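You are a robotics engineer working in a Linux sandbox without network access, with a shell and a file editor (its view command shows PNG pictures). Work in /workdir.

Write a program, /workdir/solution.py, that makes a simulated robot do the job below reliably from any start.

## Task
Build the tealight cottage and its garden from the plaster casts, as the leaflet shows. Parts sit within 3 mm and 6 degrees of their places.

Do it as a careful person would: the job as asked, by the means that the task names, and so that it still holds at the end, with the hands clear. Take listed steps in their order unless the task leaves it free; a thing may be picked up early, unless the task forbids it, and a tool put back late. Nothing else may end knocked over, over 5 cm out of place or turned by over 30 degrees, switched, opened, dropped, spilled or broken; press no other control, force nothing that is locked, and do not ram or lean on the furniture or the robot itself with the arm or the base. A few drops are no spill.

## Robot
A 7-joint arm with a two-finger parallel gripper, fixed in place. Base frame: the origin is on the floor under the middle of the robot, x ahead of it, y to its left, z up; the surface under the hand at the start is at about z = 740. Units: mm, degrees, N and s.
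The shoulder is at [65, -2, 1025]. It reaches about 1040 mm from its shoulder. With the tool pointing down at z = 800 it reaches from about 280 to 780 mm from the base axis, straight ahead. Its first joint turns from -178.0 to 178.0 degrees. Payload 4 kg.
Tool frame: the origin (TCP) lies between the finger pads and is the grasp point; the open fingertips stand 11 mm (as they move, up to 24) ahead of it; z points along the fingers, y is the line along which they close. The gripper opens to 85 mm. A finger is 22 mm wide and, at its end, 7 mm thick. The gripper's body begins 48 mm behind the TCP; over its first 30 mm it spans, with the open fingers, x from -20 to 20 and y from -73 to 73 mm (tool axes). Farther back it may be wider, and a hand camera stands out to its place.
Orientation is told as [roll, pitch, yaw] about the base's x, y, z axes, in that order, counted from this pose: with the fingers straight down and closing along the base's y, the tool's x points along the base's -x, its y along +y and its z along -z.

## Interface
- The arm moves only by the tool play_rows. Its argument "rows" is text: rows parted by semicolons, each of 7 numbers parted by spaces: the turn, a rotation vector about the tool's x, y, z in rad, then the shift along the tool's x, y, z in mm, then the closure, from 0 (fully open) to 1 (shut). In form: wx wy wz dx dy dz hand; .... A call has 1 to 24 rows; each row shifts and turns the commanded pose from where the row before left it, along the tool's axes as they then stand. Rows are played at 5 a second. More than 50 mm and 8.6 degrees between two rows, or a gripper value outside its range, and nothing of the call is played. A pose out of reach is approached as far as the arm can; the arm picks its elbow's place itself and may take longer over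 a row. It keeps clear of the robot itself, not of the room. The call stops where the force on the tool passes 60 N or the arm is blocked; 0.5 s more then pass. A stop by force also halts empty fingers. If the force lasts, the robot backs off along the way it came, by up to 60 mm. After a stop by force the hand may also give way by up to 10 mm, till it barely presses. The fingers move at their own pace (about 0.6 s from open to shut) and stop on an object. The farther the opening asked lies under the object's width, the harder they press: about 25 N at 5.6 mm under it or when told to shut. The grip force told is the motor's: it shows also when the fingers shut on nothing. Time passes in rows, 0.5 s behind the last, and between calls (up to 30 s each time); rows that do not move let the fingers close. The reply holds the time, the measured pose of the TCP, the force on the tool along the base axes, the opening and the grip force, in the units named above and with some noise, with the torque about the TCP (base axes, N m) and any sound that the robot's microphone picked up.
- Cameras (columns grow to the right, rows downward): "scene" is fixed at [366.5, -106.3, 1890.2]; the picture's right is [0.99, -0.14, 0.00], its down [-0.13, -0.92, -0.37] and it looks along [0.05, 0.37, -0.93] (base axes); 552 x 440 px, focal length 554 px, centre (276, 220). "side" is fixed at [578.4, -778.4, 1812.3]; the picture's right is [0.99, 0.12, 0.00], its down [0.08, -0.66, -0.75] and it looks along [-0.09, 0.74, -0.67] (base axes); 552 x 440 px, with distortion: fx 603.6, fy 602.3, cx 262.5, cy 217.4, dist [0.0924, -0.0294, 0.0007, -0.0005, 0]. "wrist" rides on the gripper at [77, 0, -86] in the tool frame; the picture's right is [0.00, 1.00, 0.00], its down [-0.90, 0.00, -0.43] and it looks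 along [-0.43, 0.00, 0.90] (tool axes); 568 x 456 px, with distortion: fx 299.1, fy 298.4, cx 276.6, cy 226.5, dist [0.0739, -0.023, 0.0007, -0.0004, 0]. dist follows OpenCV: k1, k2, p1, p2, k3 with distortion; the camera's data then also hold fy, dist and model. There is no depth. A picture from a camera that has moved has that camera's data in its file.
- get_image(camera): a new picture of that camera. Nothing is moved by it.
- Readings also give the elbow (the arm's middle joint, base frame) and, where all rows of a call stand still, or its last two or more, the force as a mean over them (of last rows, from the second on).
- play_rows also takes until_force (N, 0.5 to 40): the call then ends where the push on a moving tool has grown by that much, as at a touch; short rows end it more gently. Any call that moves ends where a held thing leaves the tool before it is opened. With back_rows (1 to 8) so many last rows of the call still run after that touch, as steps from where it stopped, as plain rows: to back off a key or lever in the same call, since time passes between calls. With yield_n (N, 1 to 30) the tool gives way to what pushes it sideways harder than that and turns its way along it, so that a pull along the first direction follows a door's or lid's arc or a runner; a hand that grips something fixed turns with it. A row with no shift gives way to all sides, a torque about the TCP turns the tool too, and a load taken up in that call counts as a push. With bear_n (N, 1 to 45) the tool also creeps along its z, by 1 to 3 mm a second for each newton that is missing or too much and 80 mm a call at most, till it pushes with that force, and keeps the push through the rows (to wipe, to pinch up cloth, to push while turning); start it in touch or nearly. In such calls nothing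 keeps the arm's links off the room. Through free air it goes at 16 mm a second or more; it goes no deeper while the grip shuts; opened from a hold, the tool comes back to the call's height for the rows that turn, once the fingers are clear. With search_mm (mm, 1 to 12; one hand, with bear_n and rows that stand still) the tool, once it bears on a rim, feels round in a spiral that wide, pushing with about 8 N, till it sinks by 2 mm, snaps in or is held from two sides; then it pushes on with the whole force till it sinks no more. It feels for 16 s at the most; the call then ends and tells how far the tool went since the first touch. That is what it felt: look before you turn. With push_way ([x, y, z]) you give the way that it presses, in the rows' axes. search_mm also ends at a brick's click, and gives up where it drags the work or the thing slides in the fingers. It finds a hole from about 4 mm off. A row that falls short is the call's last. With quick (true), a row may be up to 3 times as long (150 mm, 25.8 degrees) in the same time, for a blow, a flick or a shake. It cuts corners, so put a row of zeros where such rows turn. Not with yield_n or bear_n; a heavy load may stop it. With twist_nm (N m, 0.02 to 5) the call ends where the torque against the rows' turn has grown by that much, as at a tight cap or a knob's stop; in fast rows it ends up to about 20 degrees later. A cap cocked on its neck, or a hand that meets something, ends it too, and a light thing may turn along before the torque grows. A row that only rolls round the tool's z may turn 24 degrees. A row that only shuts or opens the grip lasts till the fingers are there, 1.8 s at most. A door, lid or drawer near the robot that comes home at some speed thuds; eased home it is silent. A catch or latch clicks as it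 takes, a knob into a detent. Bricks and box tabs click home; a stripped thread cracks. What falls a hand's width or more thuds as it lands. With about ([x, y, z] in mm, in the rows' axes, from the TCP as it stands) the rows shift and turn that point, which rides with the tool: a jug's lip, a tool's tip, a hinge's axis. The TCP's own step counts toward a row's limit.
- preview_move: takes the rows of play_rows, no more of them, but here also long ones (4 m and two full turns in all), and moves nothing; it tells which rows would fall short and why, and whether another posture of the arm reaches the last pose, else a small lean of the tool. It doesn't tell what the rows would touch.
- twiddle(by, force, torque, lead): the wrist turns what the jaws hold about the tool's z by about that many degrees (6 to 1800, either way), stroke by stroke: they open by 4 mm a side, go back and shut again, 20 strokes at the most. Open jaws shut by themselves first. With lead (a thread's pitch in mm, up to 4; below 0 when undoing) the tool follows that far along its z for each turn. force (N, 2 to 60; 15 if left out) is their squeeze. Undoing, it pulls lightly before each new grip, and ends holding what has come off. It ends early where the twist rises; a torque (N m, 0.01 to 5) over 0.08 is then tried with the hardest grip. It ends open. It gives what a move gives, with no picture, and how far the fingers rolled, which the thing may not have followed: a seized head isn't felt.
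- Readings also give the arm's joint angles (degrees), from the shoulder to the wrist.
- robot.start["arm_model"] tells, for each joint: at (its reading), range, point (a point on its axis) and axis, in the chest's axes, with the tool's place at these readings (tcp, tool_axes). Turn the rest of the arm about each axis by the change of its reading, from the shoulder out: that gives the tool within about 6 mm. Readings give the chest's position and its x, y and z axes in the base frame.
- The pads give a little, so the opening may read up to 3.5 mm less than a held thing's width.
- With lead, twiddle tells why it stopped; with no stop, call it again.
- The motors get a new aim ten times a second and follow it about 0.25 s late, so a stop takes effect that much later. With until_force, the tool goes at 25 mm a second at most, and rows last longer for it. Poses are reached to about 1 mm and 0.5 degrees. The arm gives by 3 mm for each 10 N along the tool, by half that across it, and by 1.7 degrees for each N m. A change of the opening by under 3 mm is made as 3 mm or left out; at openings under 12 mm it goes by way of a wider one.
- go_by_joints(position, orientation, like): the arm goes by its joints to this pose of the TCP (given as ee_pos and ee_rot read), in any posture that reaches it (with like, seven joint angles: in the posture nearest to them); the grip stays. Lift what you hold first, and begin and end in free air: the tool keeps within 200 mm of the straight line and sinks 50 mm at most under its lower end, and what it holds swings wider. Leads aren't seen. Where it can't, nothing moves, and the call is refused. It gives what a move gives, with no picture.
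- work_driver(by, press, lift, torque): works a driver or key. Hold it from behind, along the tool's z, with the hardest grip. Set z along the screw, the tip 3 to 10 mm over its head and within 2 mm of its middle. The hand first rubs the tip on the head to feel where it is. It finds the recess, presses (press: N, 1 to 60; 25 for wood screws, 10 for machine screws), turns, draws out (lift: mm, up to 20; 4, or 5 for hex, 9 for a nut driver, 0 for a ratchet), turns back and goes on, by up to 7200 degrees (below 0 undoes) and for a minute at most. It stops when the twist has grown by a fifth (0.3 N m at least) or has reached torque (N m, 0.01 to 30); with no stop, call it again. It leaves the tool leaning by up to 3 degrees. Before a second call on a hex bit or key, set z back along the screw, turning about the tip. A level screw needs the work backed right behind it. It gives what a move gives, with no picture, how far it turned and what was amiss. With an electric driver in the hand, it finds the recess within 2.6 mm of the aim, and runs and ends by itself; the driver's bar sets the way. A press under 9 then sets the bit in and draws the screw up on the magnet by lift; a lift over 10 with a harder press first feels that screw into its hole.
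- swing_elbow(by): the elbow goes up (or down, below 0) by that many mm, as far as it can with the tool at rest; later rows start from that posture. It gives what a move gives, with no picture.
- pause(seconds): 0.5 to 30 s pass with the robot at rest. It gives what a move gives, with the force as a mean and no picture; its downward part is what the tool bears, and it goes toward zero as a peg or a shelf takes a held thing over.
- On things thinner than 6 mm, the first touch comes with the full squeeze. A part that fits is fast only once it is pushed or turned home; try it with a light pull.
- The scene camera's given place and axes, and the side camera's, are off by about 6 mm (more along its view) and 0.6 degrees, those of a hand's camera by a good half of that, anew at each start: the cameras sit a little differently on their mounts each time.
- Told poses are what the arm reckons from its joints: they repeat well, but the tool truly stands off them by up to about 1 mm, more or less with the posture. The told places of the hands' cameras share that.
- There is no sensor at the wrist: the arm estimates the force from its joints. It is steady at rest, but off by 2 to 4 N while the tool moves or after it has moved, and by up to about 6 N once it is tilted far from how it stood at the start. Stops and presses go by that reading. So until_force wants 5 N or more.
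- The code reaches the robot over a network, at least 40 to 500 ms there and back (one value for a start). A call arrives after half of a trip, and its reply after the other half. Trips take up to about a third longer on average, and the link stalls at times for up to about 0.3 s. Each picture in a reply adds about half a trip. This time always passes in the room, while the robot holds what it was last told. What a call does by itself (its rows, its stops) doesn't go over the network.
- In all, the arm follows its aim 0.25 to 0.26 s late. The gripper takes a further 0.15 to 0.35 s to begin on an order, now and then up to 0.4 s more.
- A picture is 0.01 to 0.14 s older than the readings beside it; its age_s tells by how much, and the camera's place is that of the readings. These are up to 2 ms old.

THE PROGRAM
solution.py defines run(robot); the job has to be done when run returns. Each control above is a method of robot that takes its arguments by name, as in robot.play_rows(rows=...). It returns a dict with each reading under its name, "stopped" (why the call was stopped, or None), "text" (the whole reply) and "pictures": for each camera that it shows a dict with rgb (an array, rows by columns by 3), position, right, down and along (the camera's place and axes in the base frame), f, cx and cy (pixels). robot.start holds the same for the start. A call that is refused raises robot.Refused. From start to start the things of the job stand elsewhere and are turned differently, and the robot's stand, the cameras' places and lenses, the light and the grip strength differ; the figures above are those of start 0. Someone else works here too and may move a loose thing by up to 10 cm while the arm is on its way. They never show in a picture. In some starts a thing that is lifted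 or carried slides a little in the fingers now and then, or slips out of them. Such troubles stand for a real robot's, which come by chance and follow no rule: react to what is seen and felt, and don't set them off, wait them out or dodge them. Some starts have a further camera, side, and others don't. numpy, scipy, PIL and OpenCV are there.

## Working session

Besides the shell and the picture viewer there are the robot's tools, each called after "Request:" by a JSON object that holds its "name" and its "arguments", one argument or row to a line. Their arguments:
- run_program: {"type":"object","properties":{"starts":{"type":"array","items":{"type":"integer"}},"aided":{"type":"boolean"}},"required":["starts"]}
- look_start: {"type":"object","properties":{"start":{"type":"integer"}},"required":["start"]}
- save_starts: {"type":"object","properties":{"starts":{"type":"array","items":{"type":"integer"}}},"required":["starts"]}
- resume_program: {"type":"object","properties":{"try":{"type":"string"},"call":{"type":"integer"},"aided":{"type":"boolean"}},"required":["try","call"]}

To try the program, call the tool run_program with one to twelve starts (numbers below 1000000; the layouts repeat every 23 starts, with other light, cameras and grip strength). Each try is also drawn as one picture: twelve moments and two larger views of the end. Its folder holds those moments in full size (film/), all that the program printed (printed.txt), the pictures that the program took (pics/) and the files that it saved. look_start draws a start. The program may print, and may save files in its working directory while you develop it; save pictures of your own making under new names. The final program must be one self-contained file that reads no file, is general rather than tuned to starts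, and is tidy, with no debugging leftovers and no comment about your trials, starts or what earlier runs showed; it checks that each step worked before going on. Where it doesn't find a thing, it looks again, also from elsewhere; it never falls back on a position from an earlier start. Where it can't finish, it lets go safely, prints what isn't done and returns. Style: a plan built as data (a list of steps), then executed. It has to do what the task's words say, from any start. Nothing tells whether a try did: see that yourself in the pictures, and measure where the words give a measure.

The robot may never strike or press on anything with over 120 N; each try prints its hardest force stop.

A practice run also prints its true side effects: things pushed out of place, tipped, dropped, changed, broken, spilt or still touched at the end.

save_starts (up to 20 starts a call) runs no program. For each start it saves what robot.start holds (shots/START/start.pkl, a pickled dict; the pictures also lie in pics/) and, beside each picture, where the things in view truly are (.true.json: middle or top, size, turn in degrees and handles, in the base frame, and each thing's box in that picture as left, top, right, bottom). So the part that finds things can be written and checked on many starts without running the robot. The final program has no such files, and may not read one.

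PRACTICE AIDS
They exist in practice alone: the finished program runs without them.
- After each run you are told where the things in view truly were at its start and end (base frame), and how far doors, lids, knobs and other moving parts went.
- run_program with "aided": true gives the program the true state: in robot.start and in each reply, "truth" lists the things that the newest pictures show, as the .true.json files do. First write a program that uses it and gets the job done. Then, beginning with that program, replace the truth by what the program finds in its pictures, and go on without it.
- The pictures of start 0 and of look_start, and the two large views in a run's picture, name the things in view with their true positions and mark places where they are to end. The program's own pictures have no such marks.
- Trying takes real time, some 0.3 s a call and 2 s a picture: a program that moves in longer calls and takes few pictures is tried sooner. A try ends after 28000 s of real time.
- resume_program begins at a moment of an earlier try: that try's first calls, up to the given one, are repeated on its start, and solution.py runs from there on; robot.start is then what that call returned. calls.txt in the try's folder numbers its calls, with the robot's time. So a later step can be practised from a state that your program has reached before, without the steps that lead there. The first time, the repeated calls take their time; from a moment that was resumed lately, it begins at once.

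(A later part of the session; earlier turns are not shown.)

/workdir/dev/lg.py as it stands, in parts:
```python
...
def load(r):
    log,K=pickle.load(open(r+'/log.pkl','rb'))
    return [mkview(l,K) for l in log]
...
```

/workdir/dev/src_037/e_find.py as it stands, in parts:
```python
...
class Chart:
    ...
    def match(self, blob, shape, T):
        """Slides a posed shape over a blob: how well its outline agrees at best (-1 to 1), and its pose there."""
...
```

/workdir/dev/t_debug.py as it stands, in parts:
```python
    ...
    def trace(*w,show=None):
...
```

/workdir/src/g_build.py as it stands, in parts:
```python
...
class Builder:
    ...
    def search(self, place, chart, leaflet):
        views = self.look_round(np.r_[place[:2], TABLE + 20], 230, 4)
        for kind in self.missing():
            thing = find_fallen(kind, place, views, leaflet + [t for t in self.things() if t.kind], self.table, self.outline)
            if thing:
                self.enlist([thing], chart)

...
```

```bash
cd /workdir && grep -n "STEP left fence" -A400 runs/052_start110/trace.txt | grep -v "elbow\|slot\|guide\|base \|shown" | cut -c1-170
```

```text
525:STEP left fence @596
527-[247/181] pin fence 0.88 [43.] [-0.4 -0.7 -0.  -0.   0.   0.2]
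528-grasp True 2.9 6 lean 30 30 tips 0 0
529-[248/182] between 0.75 [ 0.55 -0.14  0.01  0.    0.   -0.09] [ 0.13 -0.54 -0.47 -0.11 -0.04  0.13]
530-opening 6.0 4.0 [-3.   1.9  1.8]
531-[249/183] hold 0.76 [0.96 0.82 0.69] [0. 0. 0.] [-0.08 -0.14 -0.08 -0.03  0.02  0.06]
532-[250/184] hold 0.91 [1.16] [0. 0. 0.] [-0.05 -0.1  -0.06 -0.01  0.02 -0.01]
534-miss [ 0.83 -1.69 12.72] [ 0.05 -0.   -0.29] stray 1.87
535-[251/185] hold 0.9 [1.14] [0. 0. 0.] [-0.02 -0.17 -0.03 -0.02  0.01  0.01]
537-miss [-0.72  0.27 -1.01] [ 0.44  0.35 -0.14] stray 0.77
538-[252/186] hold 0.88 [1.11] [0. 0. 0.] [-0.06 -0.16 -0.06 -0.02  0.02  0.02]
540-miss [-0.16 -0.42  0.09] [-0.18  0.65  0.16] stray 0.45
541-[253/187] hold 0.89 [1.15] [0. 0. 0.] [-0.06 -0.16 -0.06 -0.03  0.02  0.01]
543-miss [0.48 0.07 0.96] [ 0.33 -0.26  0.42] stray 0.54
544-[254/188] hold 0.87 [1.09 0.95 0.84] [0. 0. 0.] [-0.02 -0.17 -0.05 -0.03  0.01  0.01]
546-miss [-0.14  0.18 -0.74] [-0.49 -0.94 -0.36] stray 0.37
547-[255/189] hold 0.9 [1.14] [0. 0. 0.] [-0.05 -0.16 -0.05 -0.03  0.01  0.01]
549-miss [0.21 0.29 0.09] [0.33 0.11 0.08] stray 0.38
550-pressed - [-1.7  1.9  2.3] [0.52 0.31 4.11] depth 7.8
551-[256/190] hold SLID 0.89 [0.53 0.44 0.79] [-4.1 -0.3  9.5] [ 0.01 -0.21  0.   -0.06  0.03  0.06]
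552-UNSTEADY
553-[257/191] hold 0.71 [0.92 0.78 0.64] [0. 0. 0.] [ 0.04 -0.13  0.04 -0.02  0.02  0.03]
554-down [ 0.28 -0.14  0.05] [-3.2  0.7  6.6]
555-[258/192] pin fence 0.88 [40.] [-0.6 -0.7 -0.  -0.   0.   0. ]
556-grasp True 2.9 6 lean 30 30 tips 0 0
557-[259/193] between 0.87 [ 0.02 -0.36 -0.01  0.   -0.   -0.16] [-0.31 -0.01  0.19 -0.19 -0.22  0.18]
558-opening 6.0 4.7 [-2.8  1.1 -0.5]
559-[260/194] hold 0.84 [1.05 0.89 0.75] [0. 0. 0.] [ 0.03 -0.21  0.05 -0.07  0.02  0.09]
560-[261/195] hold 0.85 [1.1] [0. 0. 0.] [ 0.04 -0.16  0.05 -0.03  0.02  0.02]
562-miss [ 0.38  0.14 12.57] [ 0.01  0.25 -0.31] stray 0.43
563-[262/196] hold 0.92 [1.18] [0. 0. 0.] [ 0.05 -0.16  0.06 -0.01  0.02  0.02]
565-miss [-0.29 -0.08  0.83] [0.08 0.73 0.23] stray 0.32
566-[263/197] hold 0.85 [1.09 0.96 0.82] [0. 0. 0.] [ 0.05 -0.13  0.07 -0.    0.02  0.01]
568-miss [ 0.35 -0.27 -0.16] [0.26 0.25 0.19] stray 0.47
569-[264/198] hold 0.93 [1.17] [0. 0. 0.] [ 0.05 -0.18  0.07 -0.03  0.02  0.02]
571-miss [-0.38  0.34 -0.09] [-0.37  0.89  0.5 ] stray 0.51
572-[265/199] hold 0.92 [1.17] [0. 0. 0.] [ 0.05 -0.17  0.06 -0.03  0.02  0.02]
574-miss [-0.07  0.12 -0.02] [-0.06  0.57 -0.24] stray 0.18
575-pressed - [-2.6  2.   3.2] [0.45 0.59 3.17] depth 7.8
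577-[266/200] verify left fence 0.81 [0.35 0.45 0.61 0.11 0.14 0.02] [24.]
578-STEP right fence @691
579-[267/201] pin fence 0.81 [31.] [ 1.1  0.5 -0.   0.   0.  -0.1]
580-grasp True 3.0 6 lean 30 30 tips 0 0
581-[268/202] between 0.69 [ 0.29 -0.21  0.02  0.   -0.   -0.18] [ 0.43 -0.26  0.39 -0.03 -0.2  -0.23]
582-opening 6.0 0.2 [-2.6  1.   1.1]
583-TROUBLE the fingers did not close on it as expected T1 @732
597-stock 7 [('fence', 258.0, 427.0, 0), ('fir', 770.0, 26.0, 0), ('fir', 732.0, -70.0, 0)]
598-[269/223] pin fence 0.9 [45.] [-0.8 -1.2 -0.  -0.   0.   0.5]
599-grasp True 3.0 6 lean 30 30 tips 0 0
600-[270/224] between 0.88 [ 0.41 -0.39  0.01 -0.    0.   -0.03] [-0.53  0.12  0.67  0.22 -0.06  0.29]
601-opening 6.0 4.7 [-3.5  2.4  1. ]
602-[271/225] hold 0.77 [0.98 0.84 0.71] [0. 0. 0.] [-0.01 -0.08 -0.   -0.02  0.   -0.01]
603-[272/226] hold 0.92 [1.16] [0. 0. 0.] [ 0.02 -0.11  0.01 -0.04  0.01  0.07]
605-miss [ 1.85  0.58 13.48] [-0.01  0.06 -0.23] stray 1.94
606-[273/227] hold 0.83 [1.06 0.92 0.8 ] [0. 0. 0.] [-0.02 -0.13 -0.   -0.01  0.01  0.03]
608-miss [ 0.26 -0.25 -0.52] [-0.13  0.53 -0.07] stray 0.36
609-[274/228] hold 0.83 [1.07 0.93 0.82] [0. 0. 0.] [-0.03 -0.1  -0.01 -0.03  0.01  0.02]
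611-miss [ 0.34  0.53 -0.02] [-0.04  0.03 -0.18] stray 0.63
612-[275/229] hold 0.9 [1.15] [0. 0. 0.] [-0.02 -0.14 -0.01 -0.02  0.    0.02]
614-miss [-0.06 -0.34  0.32] [-0.3  -0.6  -0.01] stray 0.35
615-[276/230] hold 0.9 [1.16] [0. 0. 0.] [-0.03 -0.13 -0.02 -0.01  0.01  0.03]
617-miss [ 0.04 -0.24  0.24] [-0.08 -0.55  0.41] stray 0.28
618-pressed - [-2.   2.  -0.4] [-1.21  0.56  3.49] depth 7.8
619-[277/231] hold SLID 0.9 [0.58 0.39 0.78] [-4.1 -0.3  9.5] [-0.05 -0.21 -0.11 -0.02  0.02  0.05]
620-UNSTEADY
622-[278/232] hold 0.88 [1.05 0.93 0.5 ] [0. 0. 0.] [-0.05 -0.25 -0.11 -0.05  0.01  0.09]
623-down [ 0.    0.01 -0.05] [-1.   0.9  3.2]
624-[279/233] pin fence 0.94 [49.] [-0.9  0.2 -0.   0.   0.   0.8]
625-grasp True 2.6 6 lean 30 30 tips 0 0
626-[280/234] between 0.82 [ 0.12 -0.24  0.    0.    0.01 -0.07] [ 0.    0.29  0.02 -0.01 -0.01 -0.11]
627-opening 6.0 3.8 [-0.8  1.4 -0.9]
628-[281/235] hold 0.88 [1.08 0.9  0.83] [0. 0. 0.] [-0.05 -0.14 -0.06 -0.05 -0.02  0.05]
629-[282/236] hold 0.81 [0.99 0.89 0.81] [0. 0. 0.] [ 0.03 -0.14  0.03 -0.06 -0.01  0.06]
631-miss [-0.34  0.39 14.17] [ 0.24 -0.1  -0.3 ] stray 0.51
632-[283/237] hold 0.75 [0.93 0.88 0.79] [0. 0. 0.] [ 0.04 -0.17  0.02 -0.05  0.    0.01]
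634-miss [-0.05  0.2   0.19] [ 0.64 -0.56  0.06] stray 0.27
635-[284/238] hold 0.82 [1.01 0.92 0.79] [0. 0. 0.] [ 0.04 -0.16  0.03 -0.05 -0.01  0.01]
637-miss [0.05 0.24 0.35] [ 0.36 -0.59 -0.37] stray 0.25
638-pressed - [-1.1  0.5 -0.2] [0.05 0.17 0.39] depth 7.8
640-[285/239] verify right fence 0.84 [ 0.01 -0.35 -0.25 -0.9   0.1   0.04] [40.]
641-STEP left fir @857
643-[286/240] pin fir 0.85 [18.] [ 0.4  0.3 -0.   0.  -0.   0.2]
644-grasp True 0.6 30 lean 0 0 tips 0 0
645-[287/241] between 0.76 [ 0.57  0.04 -0.01  0.   -0.01  0.01] [-0.15  0.   -0.27  0.19 -0.14 -0.37]
646-opening 30.0 18.5 [-1.6  1.6  0.1]
647-[288/242] hold 0.79 [1.12] [0. 0. 0.] [ 0.03 -0.07 -0.03  0.09 -0.03  0.  ]
649-[289/243] hold 0.75 [1.01 0.87 0.8 ] [0. 0. 0.] [ 0.04 -0.1  -0.02  0.07 -0.02  0.  ]
651-miss [-1.31  0.12 12.82] [ 0.06 -0.21  0.12] stray 1.33
652-[290/244] hold 0.79 [1.03 0.87 0.54] [0. 0. 0.] [-0.05 -0.11 -0.04  0.11 -0.01  0.  ]
654-miss [-0.11  0.01  0.09] [ 0.04 -0.15  0.12] stray 0.11
655-pressed - [-2.1  2.9  2.4] [-0.46  0.41  0.58] depth 7.8
657-[291/245] verify left fir 0.79 [-0.05  0.4  -0.11  0.01 -0.01 -0.01] [12.]
658-STEP right fir @885
659-[292/246] pin fir 0.86 [19.] [-1.7  0.4 -0.  -0.   0.   0.2]
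660-grasp True 1.0 30 lean 0 0 tips 0 0
661-[293/247] between 0.79 [-0.47 -0.09  0.03  0.   -0.    0.02] [ 0.28  0.32  0.21 -0.17 -0.23 -0.08]
662-opening 30.0 17.3 [-1.   1.1  0.6]
663-[294/248] hold 0.8 [1.1] [0. 0. 0.] [ 0.13  0.12 -0.08  0.03  0.04 -0.  ]
664-[295/249] hold 0.72 [0.98 0.88 0.73] [0. 0. 0.] [ 0.12  0.06 -0.07  0.    0.03 -0.  ]
666-miss [ 1.73  2.54 16.35] [-0.01 -0.29 -0.34] stray 3.09
667-[296/250] hold 0.69 [0.93 0.82 0.65] [0. 0. 0.] [ 0.12  0.06 -0.08  0.03  0.04 -0.  ]
669-miss [ 0.68 -0.2   0.27] [-0.02 -0.24  0.12] stray 0.72
670-[297/251] hold 0.74 [0.99 0.87 0.68] [0. 0. 0.] [ 0.19  0.05 -0.08  0.03  0.02 -0.  ]
672-miss [-0.27 -0.4   0.55] [-1.18 -0.15  0.21] stray 0.47
673-[298/252] hold 0.73 [0.96 0.82 0.69] [0. 0. 0.] [ 0.18  0.06 -0.08  0.04  0.02 -0.  ]
675-miss [ 0.16 -0.02  0.21] [-0.44  0.12  0.22] stray 0.17
676-pressed - [ 0.   1.5 -0.8] [-0.39  0.19  0.22] depth 7.8
678-[299/253] verify right fir 0.77 [ 0.05  0.06 -0.08  0.    0.12  0.01] [12.]
693-[300/257] verify back slab 0.81 [-0.49 -1.03  1.15  0.06  0.33 -0.11] [196. 148.]
695-[301/257] verify front slab 0.84 [-0.25  0.45  0.22  0.01  0.14  0.11] [290. 207.]
697-[302/257] verify left chimney pot 0.73 [-0.36  0.78  1.05  0.22  0.29 -0.02] [70.]
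699-[303/257] verify right chimney pot 0.82 [-0.32  1.12  1.16 -0.1  -0.13 -0.06] [45.]
701-[304/257] verify left fence 0.55 [-0.06  0.27  1.4  -0.19  1.1  -0.65] [46.]
703-[305/257] verify right fence 0.74 [ 0.57 -0.04 -0.02 -0.41 -0.47  0.1 ] [92.]
705-[306/257] verify left fir 0.82 [-0.68  0.34 -0.25 -0.12  0.34 -0.  ] [34.]
707-[307/257] verify right fir 0.76 [ 0.36  0.02  0.28 -0.17 -0.1   0.01] [23.]
708-cpu 183
```

```bash
cd /workdir && cat dev/sh.py | head -30; python3 dev/sh.py 052_start110 3 380 265 266 277 285 304 291
```

```text
# python3 dev/sh.py run ncols scale idx...   (idx: show index, or vN for a whole view)
import sys,pickle,glob,cv2,numpy as np
r=glob.glob('/workdir/runs/%s*'%sys.argv[1])[0];n=int(sys.argv[2]);size=float(sys.argv[3])
log,K=pickle.load(open(r+'/log.pkl','rb'));shows,corr=pickle.load(open(r+'/shows.pkl','rb'))
ims=[]
for a in sys.argv[4:]:
    vi,P,name=(int(a[1:]),np.zeros((0,2)),'') if a[0]=='v' else shows[int(a.rstrip('n'))][:3]
    im=np.clip((cv2.imdecode(log[vi][1],1)[:,:,::-1]/255.)**0.7*255,0,255).astype('uint8')
    lo,hi=(np.maximum(P.min(0)-22,0).astype(int),np.minimum(P.max(0)+22,(568,456)).astype(int)) if len(P) else (np.array([0,0]),np.array([568,456]))
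    sc=size/max(hi-lo)
    im=cv2.resize(im[lo[1]:hi[1],lo[0]:hi[0]],None,fx=sc,fy=sc,interpolation=cv2.INTER_CUBIC)
    if a[-1]!='n':
        for u in ((P-lo+0.5)*sc-0.5): cv2.circle(im,(int(round(u[0]*16)),int(round(u[1]*16))),16,(0,0,255),-1,cv2.LINE_AA,4)
    cv2.putText(im,a+' '+name,(3,14),0,0.5,(0,255,255),1);ims.append(im)
rows=[]
for i in range(0,len(ims),n):
    q=ims[i:i+n];h=max(x.shape[0] for x in q);rows.append(np.hstack([cv2.copyMakeBorder(x,0,h-x.shape[0],0,2,0) for x in q]))
w=max(x.shape[1] for x in rows)
cv2.imwrite('/workdir/view/a.png',np.vstack([cv2.copyMakeBorder(x,0,2,0,w-x.shape[1],0) for x in rows]))
```

View /workdir/view/a.png

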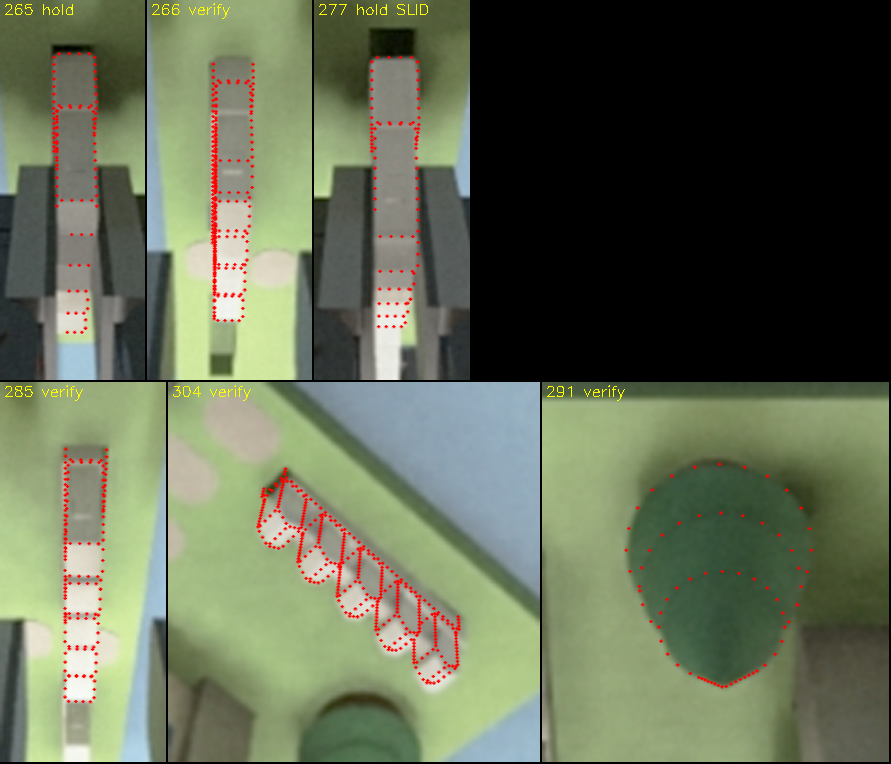

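```bash
cd /workdir && python3 dev/sh.py 052_start109 4 300 93 96 99 100 102 103 121 143; sed -n 1,81p src/e_find.py | grep -n "def " ; grep -n "def lookalikes" -A16 src/*.py; grep -n "def racked_parts" -A50 src/e_find.py
```

```text
13:    def __init__(self, kind, T, shape=None):
17:    def centre(self):
21:    def body(self):
25:    def top(self):
29:    def leeway(self):
34:    def underlies(self, point):
39:def tints(rgb):
45:def table_tint(views):
51:def is_table(tint):
56:def without_specks(mask, least):
61:def table_outline(view):
68:def grown(mask, cells):
72:def cast_on_table(eye, points):
77:def hand_mask(view):
src/e_find.py:236:def lookalikes(kind, T):
src/e_find.py-237-    """A part's pose, followed by those in which it has the same outline."""
src/e_find.py-238-    middle = shift(*kind.shape.centre)
src/e_find.py-239-    return [T] + [T @ middle @ twin @ inv(middle) for twin in kind.twins]
src/e_find.py-240-
src/e_find.py-241-
src/e_find.py-242-def lengthwise(kind, T, views, others, reach):
src/e_find.py-243-    """A long part's sides match at any shift along them. This is the pose along it at which its ends show best."""
src/e_find.py-244-    way = unit(max(T[:3, :3].T * np.ptp(kind.shape.corners, axis=0)[:, None] * (1, 1, 0), key=np.linalg.norm))
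src/e_find.py-245-    steps = np.arange(-reach, reach, 0.25)[:, None]
src/e_find.py-246-    return shift(*way * steps[sum(view.scan(kind.shape, T, way[None], steps, others)[0] for view in views).argmax()]) @ T
src/e_find.py-247-
src/e_find.py-248-
src/e_find.py-249-def lattice(xs, zs):
src/e_find.py-250-    return np.array(list(itertools.product(xs, zs)), float)
src/e_find.py-251-
src/e_find.py-252-
310:def racked_parts(rack, views, wanted):
311-    """The parts of the wanted kinds that stand or lean in the rack. The two long walls share one outline."""
312-    kinds = {WINDOW_WALL if kind is DOOR_WALL else kind for kind in wanted if kind in RACKED}
313-    found = {}
314-    for n in list(range(len(SLOTS))) * 2:
315-        found.pop(n, None)
316-        place, others = rack.T @ SLOTS[n], [t.body for t in (rack, *found.values())]
317-        fits = []
318-        for kind, tilt in itertools.product(kinds, (0, -11, 11)):
319-            middle = place @ about((0, 0, 5), (tilt, 0, 0))
320-            for T in [lengthwise(kind, middle, views, others, 45)] + [middle] * (tilt == 0):
321-                fits.append((kind, locate(kind, T, views, [4, 0.7, 0, 2 * bool(tilt), 0, 0.7], others, (6, 3, 2), axes=place)))
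322-        kind, best = max(fits, key=lambda fit: fit[1].evidence)
323-        trace("slot", n, kind.name, round(best.support, 2), np.round([f[1].evidence for f in fits]), offset(place, best.T).round(1), round(pallor(Thing(kind, best.T), rack, views), 2))
324-        if best.support > 0.5 and pallor(Thing(kind, best.T), rack, views) > 0.3:
325-            found[n] = Thing(kind, best.T)
326-    for thing in found.values():
327-        if thing.kind is WINDOW_WALL and has_red_door(thing, views, [t.body for t in (rack, *found.values()) if t is not thing]):
328-            thing.kind = DOOR_WALL
329-    return list(found.values())
330-
331-
332-def calibrate(far, near, guess):
333-    """Fits the base and the hand camera's mount together. Returns (support, base pose, camera correction)."""
334-    results = []
335-    for T in (guess, guess @ BASE.twins[0]):
336-        def scenes(views):
337-            return lambda d: [(view, view.told @ nudge(d[6:]), BASE.shape, T @ nudge(d[:6]), ()) for view in views]
338-        sigmas = [8, 8, 0, 0, 0, 4, 4, 4, 4, 0.4, 0.4, 0.4]
339-        fit = fit_edges(scenes(far), sigmas, reaches=(10, 7, 4))
340-        fit = fit_edges(scenes(far + near), sigmas, fit.values, reaches=(8, 6, 4, 3))
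341-        fit = fit_edges(scenes(near), sigmas, fit.values, reaches=(3, 2, 2))
342-        results.append((fit.support, T @ nudge(fit.values[:6]), nudge(fit.values[6:])))
343-    return max(results, key=lambda r: r[0])
```

View /workdir/view/a.png

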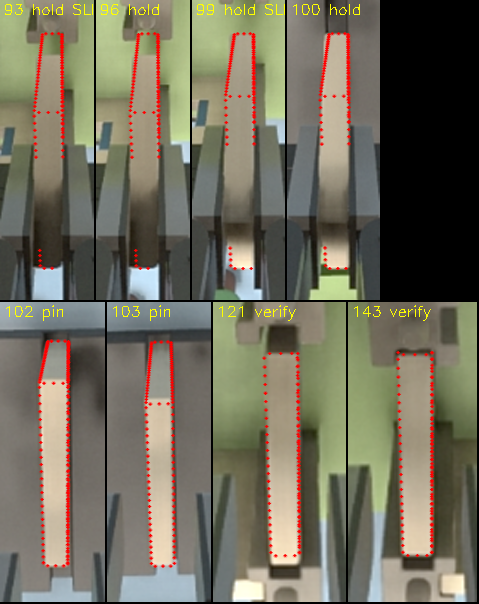

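```bash
cd /workdir && cat > dev/x29.py <<'E'
import re,glob,collections,numpy as np
D=collections.defaultdict(list);V=collections.defaultdict(list);F=collections.defaultdict(list)
for f in sorted(glob.glob('/workdir/runs/0[345][0-9]_*/trace.txt')):
    r=f.split('/')[3]
    if r[:3] in('052',) and 0: continue
    step=None;last=None;final=False
    for l in open(f):
        m=re.match(r'STEP (.*) @',l)
        if m: step=m[1].split()[-1]
        if l.startswith('shown'): final=True
        if l.startswith(('pressed','felt')):
            a=re.findall(r'\[([^\]]*)\]',l);last=float(a[1].split()[2])
        m=re.search(r'verify (.*?) ([\d.]+) \[([^\]]*)\]',l)
        if m and last is not None:
            D[step].append((last,r));V[step].append((float(m[2]),r));last=None
        elif m and final: F[m[1].split()[-1]].append((float(m[2]),r))
for k in D:
    a=np.array([x[0] for x in D[k]]);v=np.array([x[0] for x in V[k]])
    print(k,len(a),'short',np.histogram(a,[-9,0.8,1.2,1.6,2,2.5,3,4,99])[0],'support',np.percentile(v,[0,2,10,50]).round(2),sorted(D[k])[-3:])
for k in F: print('final',k,len(F[k]),sorted(F[k])[:6],np.percentile([x[0] for x in F[k]],[10,50]))
E
python3 dev/x29.py; python3 - <<'E'
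import pickle
C=pickle.load(open('/workdir/runs/052_start110/calls.pkl','rb'))
print([(round(85*(1-float(k['rows'].split()[-1])),2),r['opening'],r['finger_force']) for n,k,r in C[697:732:2] if n=='play_rows'])
E
grep -n "def fit_edges" -B2 -A75 src/b_view.py
```

```text
tealight 77 short [69  8  0  0  0  0  0  0] support [0.68 0.7  0.75 0.83] [(1.08, '035_start113'), (1.14, '038_start57'), (1.17, '038_start49')]
post 312 short [270  35   6   1   0   0   0   0] support [0.68 0.75 0.8  0.86] [(1.3, '047_start22'), (1.34, '047_start22'), (1.65, '033_start30')]
wall 294 short [248  34   4   0   0   1   2   5] support [0.25 0.81 0.91 0.98] [(12.69, '052_start109'), (17.03, '047_start5'), (17.66, '045_start5')]
gable 139 short [104  31   4   0   0   0   0   0] support [0.73 0.8  0.84 0.9 ] [(1.32, '052_start43'), (1.33, '034_start39'), (1.35, '036_start118')]
ridge 71 short [ 8 25 24 12  1  1  0  0] support [0.78 0.79 0.83 0.87] [(1.99, '034_start36'), (2.04, '047_start1'), (2.56, '036_start109')]
slab 134 short [50 56 21  7  0  0  0  0] support [0.66 0.74 0.83 0.92] [(1.88, '033_start33'), (1.88, '034_start45'), (1.97, '034_start41')]
pot 127 short [11 40 55 17  3  1  0  0] support [0.66 0.7  0.78 0.87] [(2.01, '030_start22'), (2.19, '032_start104'), (2.97, '035_start114')]
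fence 127 short [104  18   3   0   0   1   1   0] support [0.68 0.7  0.74 0.82] [(1.33, '036_start116'), (2.56, '035_start114'), (3.17, '052_start110')]
fir 123 short [96 22  1  2  2  0  0  0] support [0.62 0.68 0.73 0.82] [(1.9, '034_start46'), (2.05, '030_start20'), (2.18, '032_start101')]
final slab 122 [(0.63, '032_start104'), (0.65, '036_start109'), (0.69, '032_start104'), (0.71, '033_start31'), (0.71, '035_start113'), (0.73, '038_start57')] [0.771 0.845]
final pot 122 [(0.52, '032_start104'), (0.55, '032_start104'), (0.69, '030_start27'), (0.71, '052_start1'), (0.72, '035_start114'), (0.72, '038_start57')] [0.762 0.88 ]
final fence 122 [(0.55, '052_start110'), (0.56, '035_start113'), (0.57, '036_start113'), (0.59, '032_start104'), (0.62, '045_start3'), (0.63, '035_start113')] [0.66 0.77]
final fir 122 [(0.64, '032_start104'), (0.65, '033_start31'), (0.66, '033_start34'), (0.67, '032_start104'), (0.69, '035_start110'), (0.69, '038_start57')] [0.74 0.82]
[(10.62, 10.5, 0.0), (5.69, 6.3, 0.0), (10.62, 10.5, 0.1), (5.61, 6.0, 2.3), (10.62, 10.8, 0.0), (5.61, 6.0, 0.2), (10.62, 10.8, 0.0), (5.52, 6.0, 0.0), (10.62, 11.1, 0.1), (5.52, 6.0, 0.0), (10.62, 9.9, 0.1), (5.44, 6.0, 1.4), (10.62, 10.8, 0.1), (5.44, 6.0, 0.1), (10.62, 10.8, 0.1), (5.35, 6.0, 0.0), (10.62, 11.1, 0.2), (5.27, 6.0, 0.2)]
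155-
156-
157:def fit_edges(scenes, sigmas, start=None, reaches=(6, 4, 2.5, 2, 2)):
158-    """Finds the numbers that lay the models' edges on those of the pictures.
159-
160-    scenes(values) lists (view, camera pose, shape, pose, other bodies); sigmas tell how far each
161-    number is expected to lie from zero. The result also holds the share of the edges that were met,
162-    and how many more were met than chance would give.
163-    """
164-    sigmas = np.asarray(sigmas, float)
165-    free = np.flatnonzero(sigmas > 0)
166-    values = np.zeros(len(sigmas)) if start is None else np.array(start, float)
167-    for reach in reaches:
168-        targets = []
169-        for view, camera, shape, T, others in scenes(values):
170-            view.T = camera
171-            points, pixels, normals, weights = view.edges_of(shape, T, others)
172-            if len(points):
173-                found, strength = view.find_edges(pixels, normals, reach)
174-                clear = strength ** 2 / (strength ** 2 + EDGE_FLOOR ** 2)
175-                targets.append((points, normals, (pixels * normals).sum(1) + found, clear, *reweighted(pixels, normals, weights)))
176-            else:
177-                targets.append((points, normals, *[weights] * 4))
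178-        clear, weights, shares = (np.concatenate([t[k] for t in targets]) for k in (3, 4, 5))
179-        if weights.sum() < 5:
180-            return Fit(values, 0.0, 0.0)
181-
182-        def misses(trial):
183-            return np.concatenate([(view.pixels(apply(inv(camera) @ T, t[0])) * t[1]).sum(1) - t[2]
184-                                   for (view, camera, _, T, _), t in zip(scenes(trial), targets)])
185-
186-        miss = misses(values)
187-        slopes = np.stack([(misses(values + 0.01 * np.eye(len(values))[k]) - miss) / 0.01 for k in free], axis=1)
188-        step = np.zeros(len(free))
189-        for scale in np.geomspace(reach / 2, reach / 6, 6):
190-            trust = weights * clear / (1 + ((miss + slopes @ step) / scale) ** 2) ** 2
191-            normal = slopes.T @ (slopes * trust[:, None]) + np.diag(sigmas[free] ** -2.0)
192-            step = -np.linalg.solve(normal, slopes.T @ (trust * miss) + values[free] / sigmas[free] ** 2)
193-        values[free] += step
194-        miss = miss + slopes @ step
195-    met = clear * (np.abs(miss) < 0.8)
196-    return Fit(values, float(met @ weights / weights.sum()), float((met - CHANCE) @ shares))
```

```bash
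cd /workdir && cat src/d_hand.py
```

```text
# ---------------------------------------------------------------- the hand and the arm

CAMERA_MOUNT = pose((76.6, 0, -86.4), spin((0, -25.5, 0)) @ spin((0, 0, 90)))
WIDEST = 85.0
PAD_WIDTH, PAD_LENGTH = 22.0, 37.3
SHIFT_STEP, TURN_STEP = 1.0, 0.5
LIGHT_HOLD, FIRM_SQUEEZE = 3.6, 14.0
WEAK_JAWS, STRONG_JAWS = 19.5, 30.0
THIN = 8.0


def fingertips(opening):
    """How far the fingertips stand ahead of the TCP; the fingers swing on links."""
    return np.sqrt(57.5 ** 2 - (opening / 2 - 5.7) ** 2) - 33.2


def link(a, b, radius, width):
    """A bar between two pivots in y and z."""
    angles = np.arange(8) * np.pi / 4
    return prism([(y + radius * np.cos(t), z + radius * np.sin(t)) for y, z in (a, b) for t in angles], width)


def pad_outline(opening):
    """A pad's face in the tool's x and z."""
    tip, edge = fingertips(opening), PAD_WIDTH / 2
    half = [(edge, tip - PAD_LENGTH), (edge, tip - 3.6), (edge - 1.1, tip - 1.1), (edge - 3.6, tip)]
    return np.array(half + [(-x, z) for x, z in half[::-1]])


@lru_cache(maxsize=None)
def hand_shape(opening):
    """The gripper at a whole-numbered opening, with its cameras and the wrist."""
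    tip, y = fingertips(opening), opening / 2
    swing = 0.8 * (1 - opening / WIDEST)
    elbow = (30.6 + 31.5 * np.cos(swing) + 4.1 * np.sin(swing), -83.5 + 31.5 * np.sin(swing) - 4.1 * np.cos(swing))
    finger = [Solid([(x, y + thick, z) for x, z in pad_outline(opening) for thick in (0, 6.6)]),
              box(15, (y + 6.6, y + 13.5), (tip - 40, tip - 5)),
              link((y + 8, tip - 44.5), (y + 24, tip - 51), 6.5, 28),
              link((y + 25.5, tip - 51), elbow, 7.5, 26),
              link((y + 8, tip - 44.5), (13.2, -77.5), 6.5, 39)]
    body = [prism([(-16, -50), (16, -50), (-43, -85), (43, -85), (-38, -108), (38, -108)], 36),
            lathe([(38, -105), (39, -262)], sides=12), lathe([(60, -258), (60, -360)], sides=12),
            box((-55, -30), 36, (-125, -86)), box((30, 82), 94, (-170, -144)), box((35, 70), 12, (-130, -102)),
            box(27, 27, (-28, -2)).moved(CAMERA_MOUNT)]
    return Shape(finger + [s.moved(turn(z=180)) for s in finger] + body, step=4.0)


@lru_cache(maxsize=None)
def finger_screen(opening):
    """The fingers, slightly enlarged, as they block the hand camera's view."""
    solids = hand_shape(opening).solids[:11]
    return Shape([Solid(s.points + 0.7 * np.sign(s.points - s.points.mean(0))) for s in solids])


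# The stretch left in the arm, the wrist's distance from the first axis and its angle from straight ahead,
# the elbow's height, the wrist's bend (in all, and in the arm's plane) and the last joint's roll.
Posture = namedtuple("Posture", "slack radius swing elbow bend nod roll")


class Trouble(Exception):
    """A step has gone wrong in a way that a fresh look and another attempt may mend; `thing` is the one at fault."""

    def __init__(self, words, thing=None):
        super().__init__(words)
        self.thing = thing


class Arm:
    """Moves the tool, and keeps its last measured pose."""

    def __init__(self, robot):
        self.robot = robot
        model = robot.start["arm_model"]
        joints = np.array(model["point"]) + robot.start["chest position"]
        self.shoulder = np.r_[joints[0, :2], joints[1, 2]]
        self.upper, self.fore = np.linalg.norm(joints[3] - joints[1]), np.linalg.norm(joints[5] - joints[3])
        self.wrist = np.linalg.norm(np.subtract(model["tcp"], model["point"][5]))
        self.correction = np.eye(4)
        self.bias = np.zeros(3)
        self.closure, self.strength = 0.0, np.inf
        self.note(robot.start)

    def note(self, reply):
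        self.pose = pose(np.array(reply["ee_pos"]) + self.bias, from_euler(reply["ee_rot"]))
        self.opening, self.squeeze = reply["opening"], reply["finger_force"]
        _, upright, swivel, _, _, bend, self.roll = reply["joint angles"]
        self.twisted = upright < -30 or abs(swivel) > 70 or bend < 5 or "near the robot" in (reply.get("stopped") or "")
        self.elbow = reply["elbow"][2]

    def look(self):
        """A picture from the hand; it also tells the tool's pose more finely than the readings do."""
        view = View(self.robot.get_image(camera="wrist")["pictures"]["wrist"], self.correction)
        view.tool, view.opening = view.told @ inv(CAMERA_MOUNT), self.opening
        view.screens = [(finger_screen(int(round(self.opening))), view.tool)]
        self.bias = self.bias + view.tool[:3, 3] - self.pose[:3, 3]
        self.pose = view.tool
        return view

    def posture(self, T):
        """How the arm stands at some poses, with its elbow up."""
        T = np.asarray(T)
        z = T[..., :3, 2]
        span = T[..., :3, 3] - self.wrist * z - self.shoulder
        length = np.linalg.norm(span, axis=-1, keepdims=True)
        along = span / length
        above = unit(UP - along * along[..., 2:])
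        cosine = np.clip((self.fore ** 2 + length ** 2 - self.upper ** 2) / (2 * self.fore * length), -1, 1)
        forearm = along * cosine - above * np.sqrt(1 - cosine ** 2)
        hinge = np.cross(forearm, z)
        straight = (forearm * z).sum(-1)
        return Posture(slack=self.upper + self.fore - length[..., 0],
                       radius=np.linalg.norm(span[..., :2], axis=-1),
                       swing=np.degrees(np.abs(np.arctan2(span[..., 1], span[..., 0]))),
                       elbow=self.shoulder[2] + span[..., 2] - self.fore * forearm[..., 2],
                       bend=np.degrees(np.arccos(np.clip(straight, -1, 1))),
                       nod=np.degrees(np.arctan2((hinge * np.cross(above, along)).sum(-1), straight)),
                       roll=np.degrees(np.arctan2((hinge * T[..., :3, 0]).sum(-1), -(hinge * T[..., :3, 1]).sum(-1))))

    def strain(self, T):
        """How awkward poses are for the arm: 0 if easy, infinite if out of its reach or apt to flip the wrist."""
        slack, radius, swing, _, bend, nod, roll = self.posture(T)
        cost = (np.maximum(35 - slack, 0) / 30 + np.maximum(np.abs(roll) - 130, 0) / 30 + np.maximum(swing - 92, 0) / 12
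                + np.maximum(bend - 100, 0) / 15 + np.maximum(32 - nod, 0) / 12)
        beyond = (slack < 7) | (slack > 460) | (radius < 130) | (swing > 118) | (bend > 113) | (nod < 12) | (np.abs(roll) > 165)
        return np.where(beyond, np.inf, cost)

    def polar(self, T, roll=None):
        """A pose as azimuth, radius, height, the tool's lean (two numbers) and its twist."""
        v = T[:3, 3] - self.shoulder
        local = spin((0, 0, -heading(v))) @ T[:3, :3]
        tilt = unit(np.cross(-UP, local[:, 2])) * np.degrees(np.arccos(np.clip(-local[2, 2], -1, 1)))
        twist = heading((spin(-tilt) @ local)[:, 0])
        roll = float(self.posture(T).roll) if roll is None else roll
        return np.array([heading(v), np.hypot(*v[:2]), T[2, 3], tilt[0], tilt[1], roll + wrap(twist - roll)])

    def from_polar(self, q):
        around = spin((0, 0, q[0]))
        return pose(np.r_[self.shoulder[:2] + q[1] * around[:2, 0], q[2]],
                    around @ spin((q[3], q[4], 0)) @ spin((0, 0, q[5] + 180)) @ TOOL_DOWN)

    def arc(self, start, goal, roll=None, pace=1.0):
        """Poses round the robot from one pose to another, which keep the last joint within its range."""
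        a, b = self.polar(start, roll), self.polar(goal)
        d = b - a
        distance = np.linalg.norm([np.radians(d[0]) * max(a[1], b[1]), d[1], d[2]])
        angle = abs(d[0] + d[5]) + 2 * np.hypot(d[3], d[4]) + abs(d[0]) * np.radians(max(np.hypot(*a[3:5]), np.hypot(*b[3:5])))
        return [self.from_polar(a + d * t) for t in eased(max(distance / 45, angle / 7.8) / pace)]

    def within_reach(self, T):
        """The pose, drawn toward the robot and tipped outward as far as the arm's length and its wrist require."""
        inward = unit((self.shoulder - T[:3, 3]) * (1, 1, 0))
        for _ in range(4):
            slack, _, _, _, bend, _, _ = self.posture(T)
            T = shift(*inward * max(9 - slack, 0)) @ about(T[:3, 3], 0.6 * max(bend - 114, 0) * np.cross(UP, inward)) @ T
        return T

    def rows(self, start, poses):
        """The text of the rows; what rounding takes from one row is given to the next."""
        rows = []
        for T in poses:
            d = offset(start, T)
            way, turned = d[:3].round(1), np.radians(d[3:]).round(3)
            start = start @ nudge(np.r_[way, np.degrees(turned)])
            rows.append("%.3f %.3f %.3f %.1f %.1f %.1f %.3f" % (*turned, *way, self.closure))
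        return ";".join(rows)

    def play(self, poses, rest=0, **options):
        """Runs through poses and stands still for some rows. Returns why the arm stopped early, if it did."""
        start = self.pose
        poses = list(poses) + [(list(poses) or [start])[-1]] * rest
        for chunk in np.array_split(np.arange(len(poses)), -(-len(poses) // 24)):
            part = [poses[i] for i in chunk]
            reply = self.robot.play_rows(rows=self.rows(start, part), **options)
            self.note(reply)
            start = part[-1]
            if reply["stopped"]:
                return reply["stopped"]
            if not options and self.short_of(start):
                self.raise_elbow()
                self.note(self.robot.play_rows(rows=self.rows(self.pose, line(self.pose, start, 15)[:24])))
                if self.short_of(start):
                    return "fell short"
        return None

    def short_of(self, goal):
        miss = offset(goal, self.pose)
        return np.linalg.norm(miss[:3]) > 12 or np.linalg.norm(miss[3:]) > 4

    def move(self, poses, rest=1, **options):
        stopped = self.play(poses, rest, **options)
        if stopped:
            raise Trouble(f"the arm stopped: {stopped}")

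    def nearest(self, goal, points, weights, way):
        """The arm moves by whole steps only. This is the pose among them that best brings some points on the
        tool onto the lines through their goals; a slight lean makes up for a fraction of a step."""
        now, wanted = euler(self.pose), apply(goal, points)
        steps = np.round(wrap(euler(goal) - now) / TURN_STEP) + list(itertools.product(range(-2, 3), repeat=3))
        options = []
        for angles in now + TURN_STEP * steps:
            T = pose(self.pose[:3, 3], from_euler(angles))
            needed = np.average(wanted - apply(T, points), axis=0, weights=weights)
            T = shift(*np.round(needed / SHIFT_STEP) * SHIFT_STEP) @ T
            options.append((stray(T, goal, points, weights, way) ** 2 + (0.12 * np.linalg.norm(offset(goal, T)[3:])) ** 2, T))
        return min(options, key=lambda option: option[0])[1]

    def jaws(self, opening):
        self.closure = float(np.clip(1 - opening / WIDEST, 0, 1))
        self.play([], rest=1)
        self.play([], rest=1)

    def gauge_strength(self):
        """Shuts the empty jaws to learn how strong they are."""
        self.jaws(0)
        self.strength = self.squeeze
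        self.jaws(WIDEST)

    def grip(self, width):
        """Closes on a part. All but weak jaws could crush plaster, so they touch it first and then tighten by steps."""
        if self.strength < WEAK_JAWS:
            return self.jaws(0)
        if self.strength > STRONG_JAWS and width <= THIN:
            return self.grip_lightly(width)
        for under in (0.4, 3.5, 6.6, width):
            if self.squeeze < FIRM_SQUEEZE:
                self.jaws(width - under)

    def grip_lightly(self, width):
        """A thin part gets the jaws' whole strength as soon as they tighten, so strong ones only close just onto it."""
        for under in np.linspace(0.3, 0.7, 9):
            self.jaws(width + 4.6)
            self.jaws(width - under)
            if self.squeeze > LIGHT_HOLD:
                return

    @property
    def carries(self):
        return self.squeeze > 0.4 * LIGHT_HOLD and self.opening > 2

    def holds(self, width):
        return self.carries and abs(self.opening + 1 - width) < 4

    def raise_elbow(self):
        """The elbow drifts sideways as the arm moves; this puts it back up."""
        sag = float(self.posture(self.pose).elbow - self.elbow)
        if sag > 8:
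            self.note(self.robot.swing_elbow(by=round(sag) + 10))
            trace("elbow", round(sag), round(float(self.posture(self.pose).elbow - self.elbow)))

    def unwind(self):
        """Brings an arm that has got into a twisted posture back to a plain one, high over the table."""
        azimuth = np.clip(self.polar(self.pose)[0], -75, 75)
        for radius in (480, 400, 560, 480):
            T = self.from_polar([azimuth, radius, 1120, 0, 0, 0])
            with contextlib.suppress(self.robot.Refused):
                return self.note(self.robot.go_by_joints(position=T[:3, 3].tolist(), orientation=euler(T).tolist(),
                                                         like=[azimuth, 20, 0, 75, 0, 85, 0]))
            self.raise_elbow()
            self.play(self.arc(self.pose, T, self.roll)[:6], rest=1)
        raise Trouble("the arm is stuck in its posture")


def euler(T):
    return Rotation.from_matrix(T[:3, :3] @ TOOL_DOWN).as_euler("xyz", degrees=True)


def from_euler(angles):
    return Rotation.from_euler("xyz", angles, degrees=True).as_matrix() @ TOOL_DOWN


def stray(T, goal, points, weights, way):
    """How far some points on the tool lie beside the lines through their goals, as a root mean square."""
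    beside = np.cross(apply(T, points) - apply(goal, points), way)
    return np.sqrt(np.average((beside ** 2).sum(1), weights=weights))


def line(start, goal, step=25.0):
    d = offset(start, goal)
    rows = max(np.linalg.norm(d[:3]) / step, np.linalg.norm(d[3:]) / 6)
    return [start @ nudge(d * t) for t in eased(rows)] if rows > 0.01 else []


def eased(rows):
    """Shares of a way, row by row, that start and end softly; no step is longer than 1 / rows."""
    count = int(np.ceil(rows))
    steps = np.ones(max(count, 1)) if count < 2 else np.r_[0.3, 0.7, np.ones(count - 2), 0.65, 0.35, 0.1]
    return np.cumsum(steps) / steps.sum()
```

```bash
cd /workdir && grep -n "may_crush\|CRUSH_COST\|THINNEST\|def touch\|def grip\|LIGHT_HOLD\|FIRM_SQUEEZE\|WEAK_JAWS\|STRONG_JAWS" dev/clean_047.py; echo; grep -n "may_crush\|CRUSH_COST\|THINNEST\|def touch\|def grip\|LIGHT_HOLD\|FIRM_SQUEEZE\|WEAK_JAWS\|STRONG_JAWS" src/*.py
```

```text
566:FAINT_TOUCH, LIGHT_HOLD, FIRM_SQUEEZE = (0.4, 1.8), 3.0, 14.0
567:WEAK_JAWS, STRONG_JAWS = 19.5, 31.5
568:THIN, THINNEST = 8.0, 6.0
777:    def may_crush(self, width):
779:        return width <= THINNEST and self.strength > STRONG_JAWS
781:    def touch(self, width, least, most):
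792:    def grip(self, width):
798:        if self.strength < WEAK_JAWS:
800:        if self.strength < STRONG_JAWS or width > THIN:
802:        elif not self.may_crush(width):
804:        elif self.touch(width, LIGHT_HOLD, np.inf):
807:            if self.squeeze < FIRM_SQUEEZE:
812:        return self.squeeze > LIGHT_HOLD / 2 and self.opening > 2
1383:CRUSH_COST = 2.2
1509:        return costs + [[CRUSH_COST * self.arm.may_crush(grasp.width)] for grasp in options]

src/d_hand.py:7:LIGHT_HOLD, FIRM_SQUEEZE = 3.6, 14.0
src/d_hand.py:8:WEAK_JAWS, STRONG_JAWS = 19.5, 30.0
src/d_hand.py:218:    def grip(self, width):
src/d_hand.py:220:        if self.strength < WEAK_JAWS:
src/d_hand.py:222:        if self.strength > STRONG_JAWS and width <= THIN:
src/d_hand.py:225:            if self.squeeze < FIRM_SQUEEZE:
src/d_hand.py:228:    def grip_lightly(self, width):
src/d_hand.py:233:            if self.squeeze > LIGHT_HOLD:
src/d_hand.py:238:        return self.squeeze > 0.4 * LIGHT_HOLD and self.opening > 2
```

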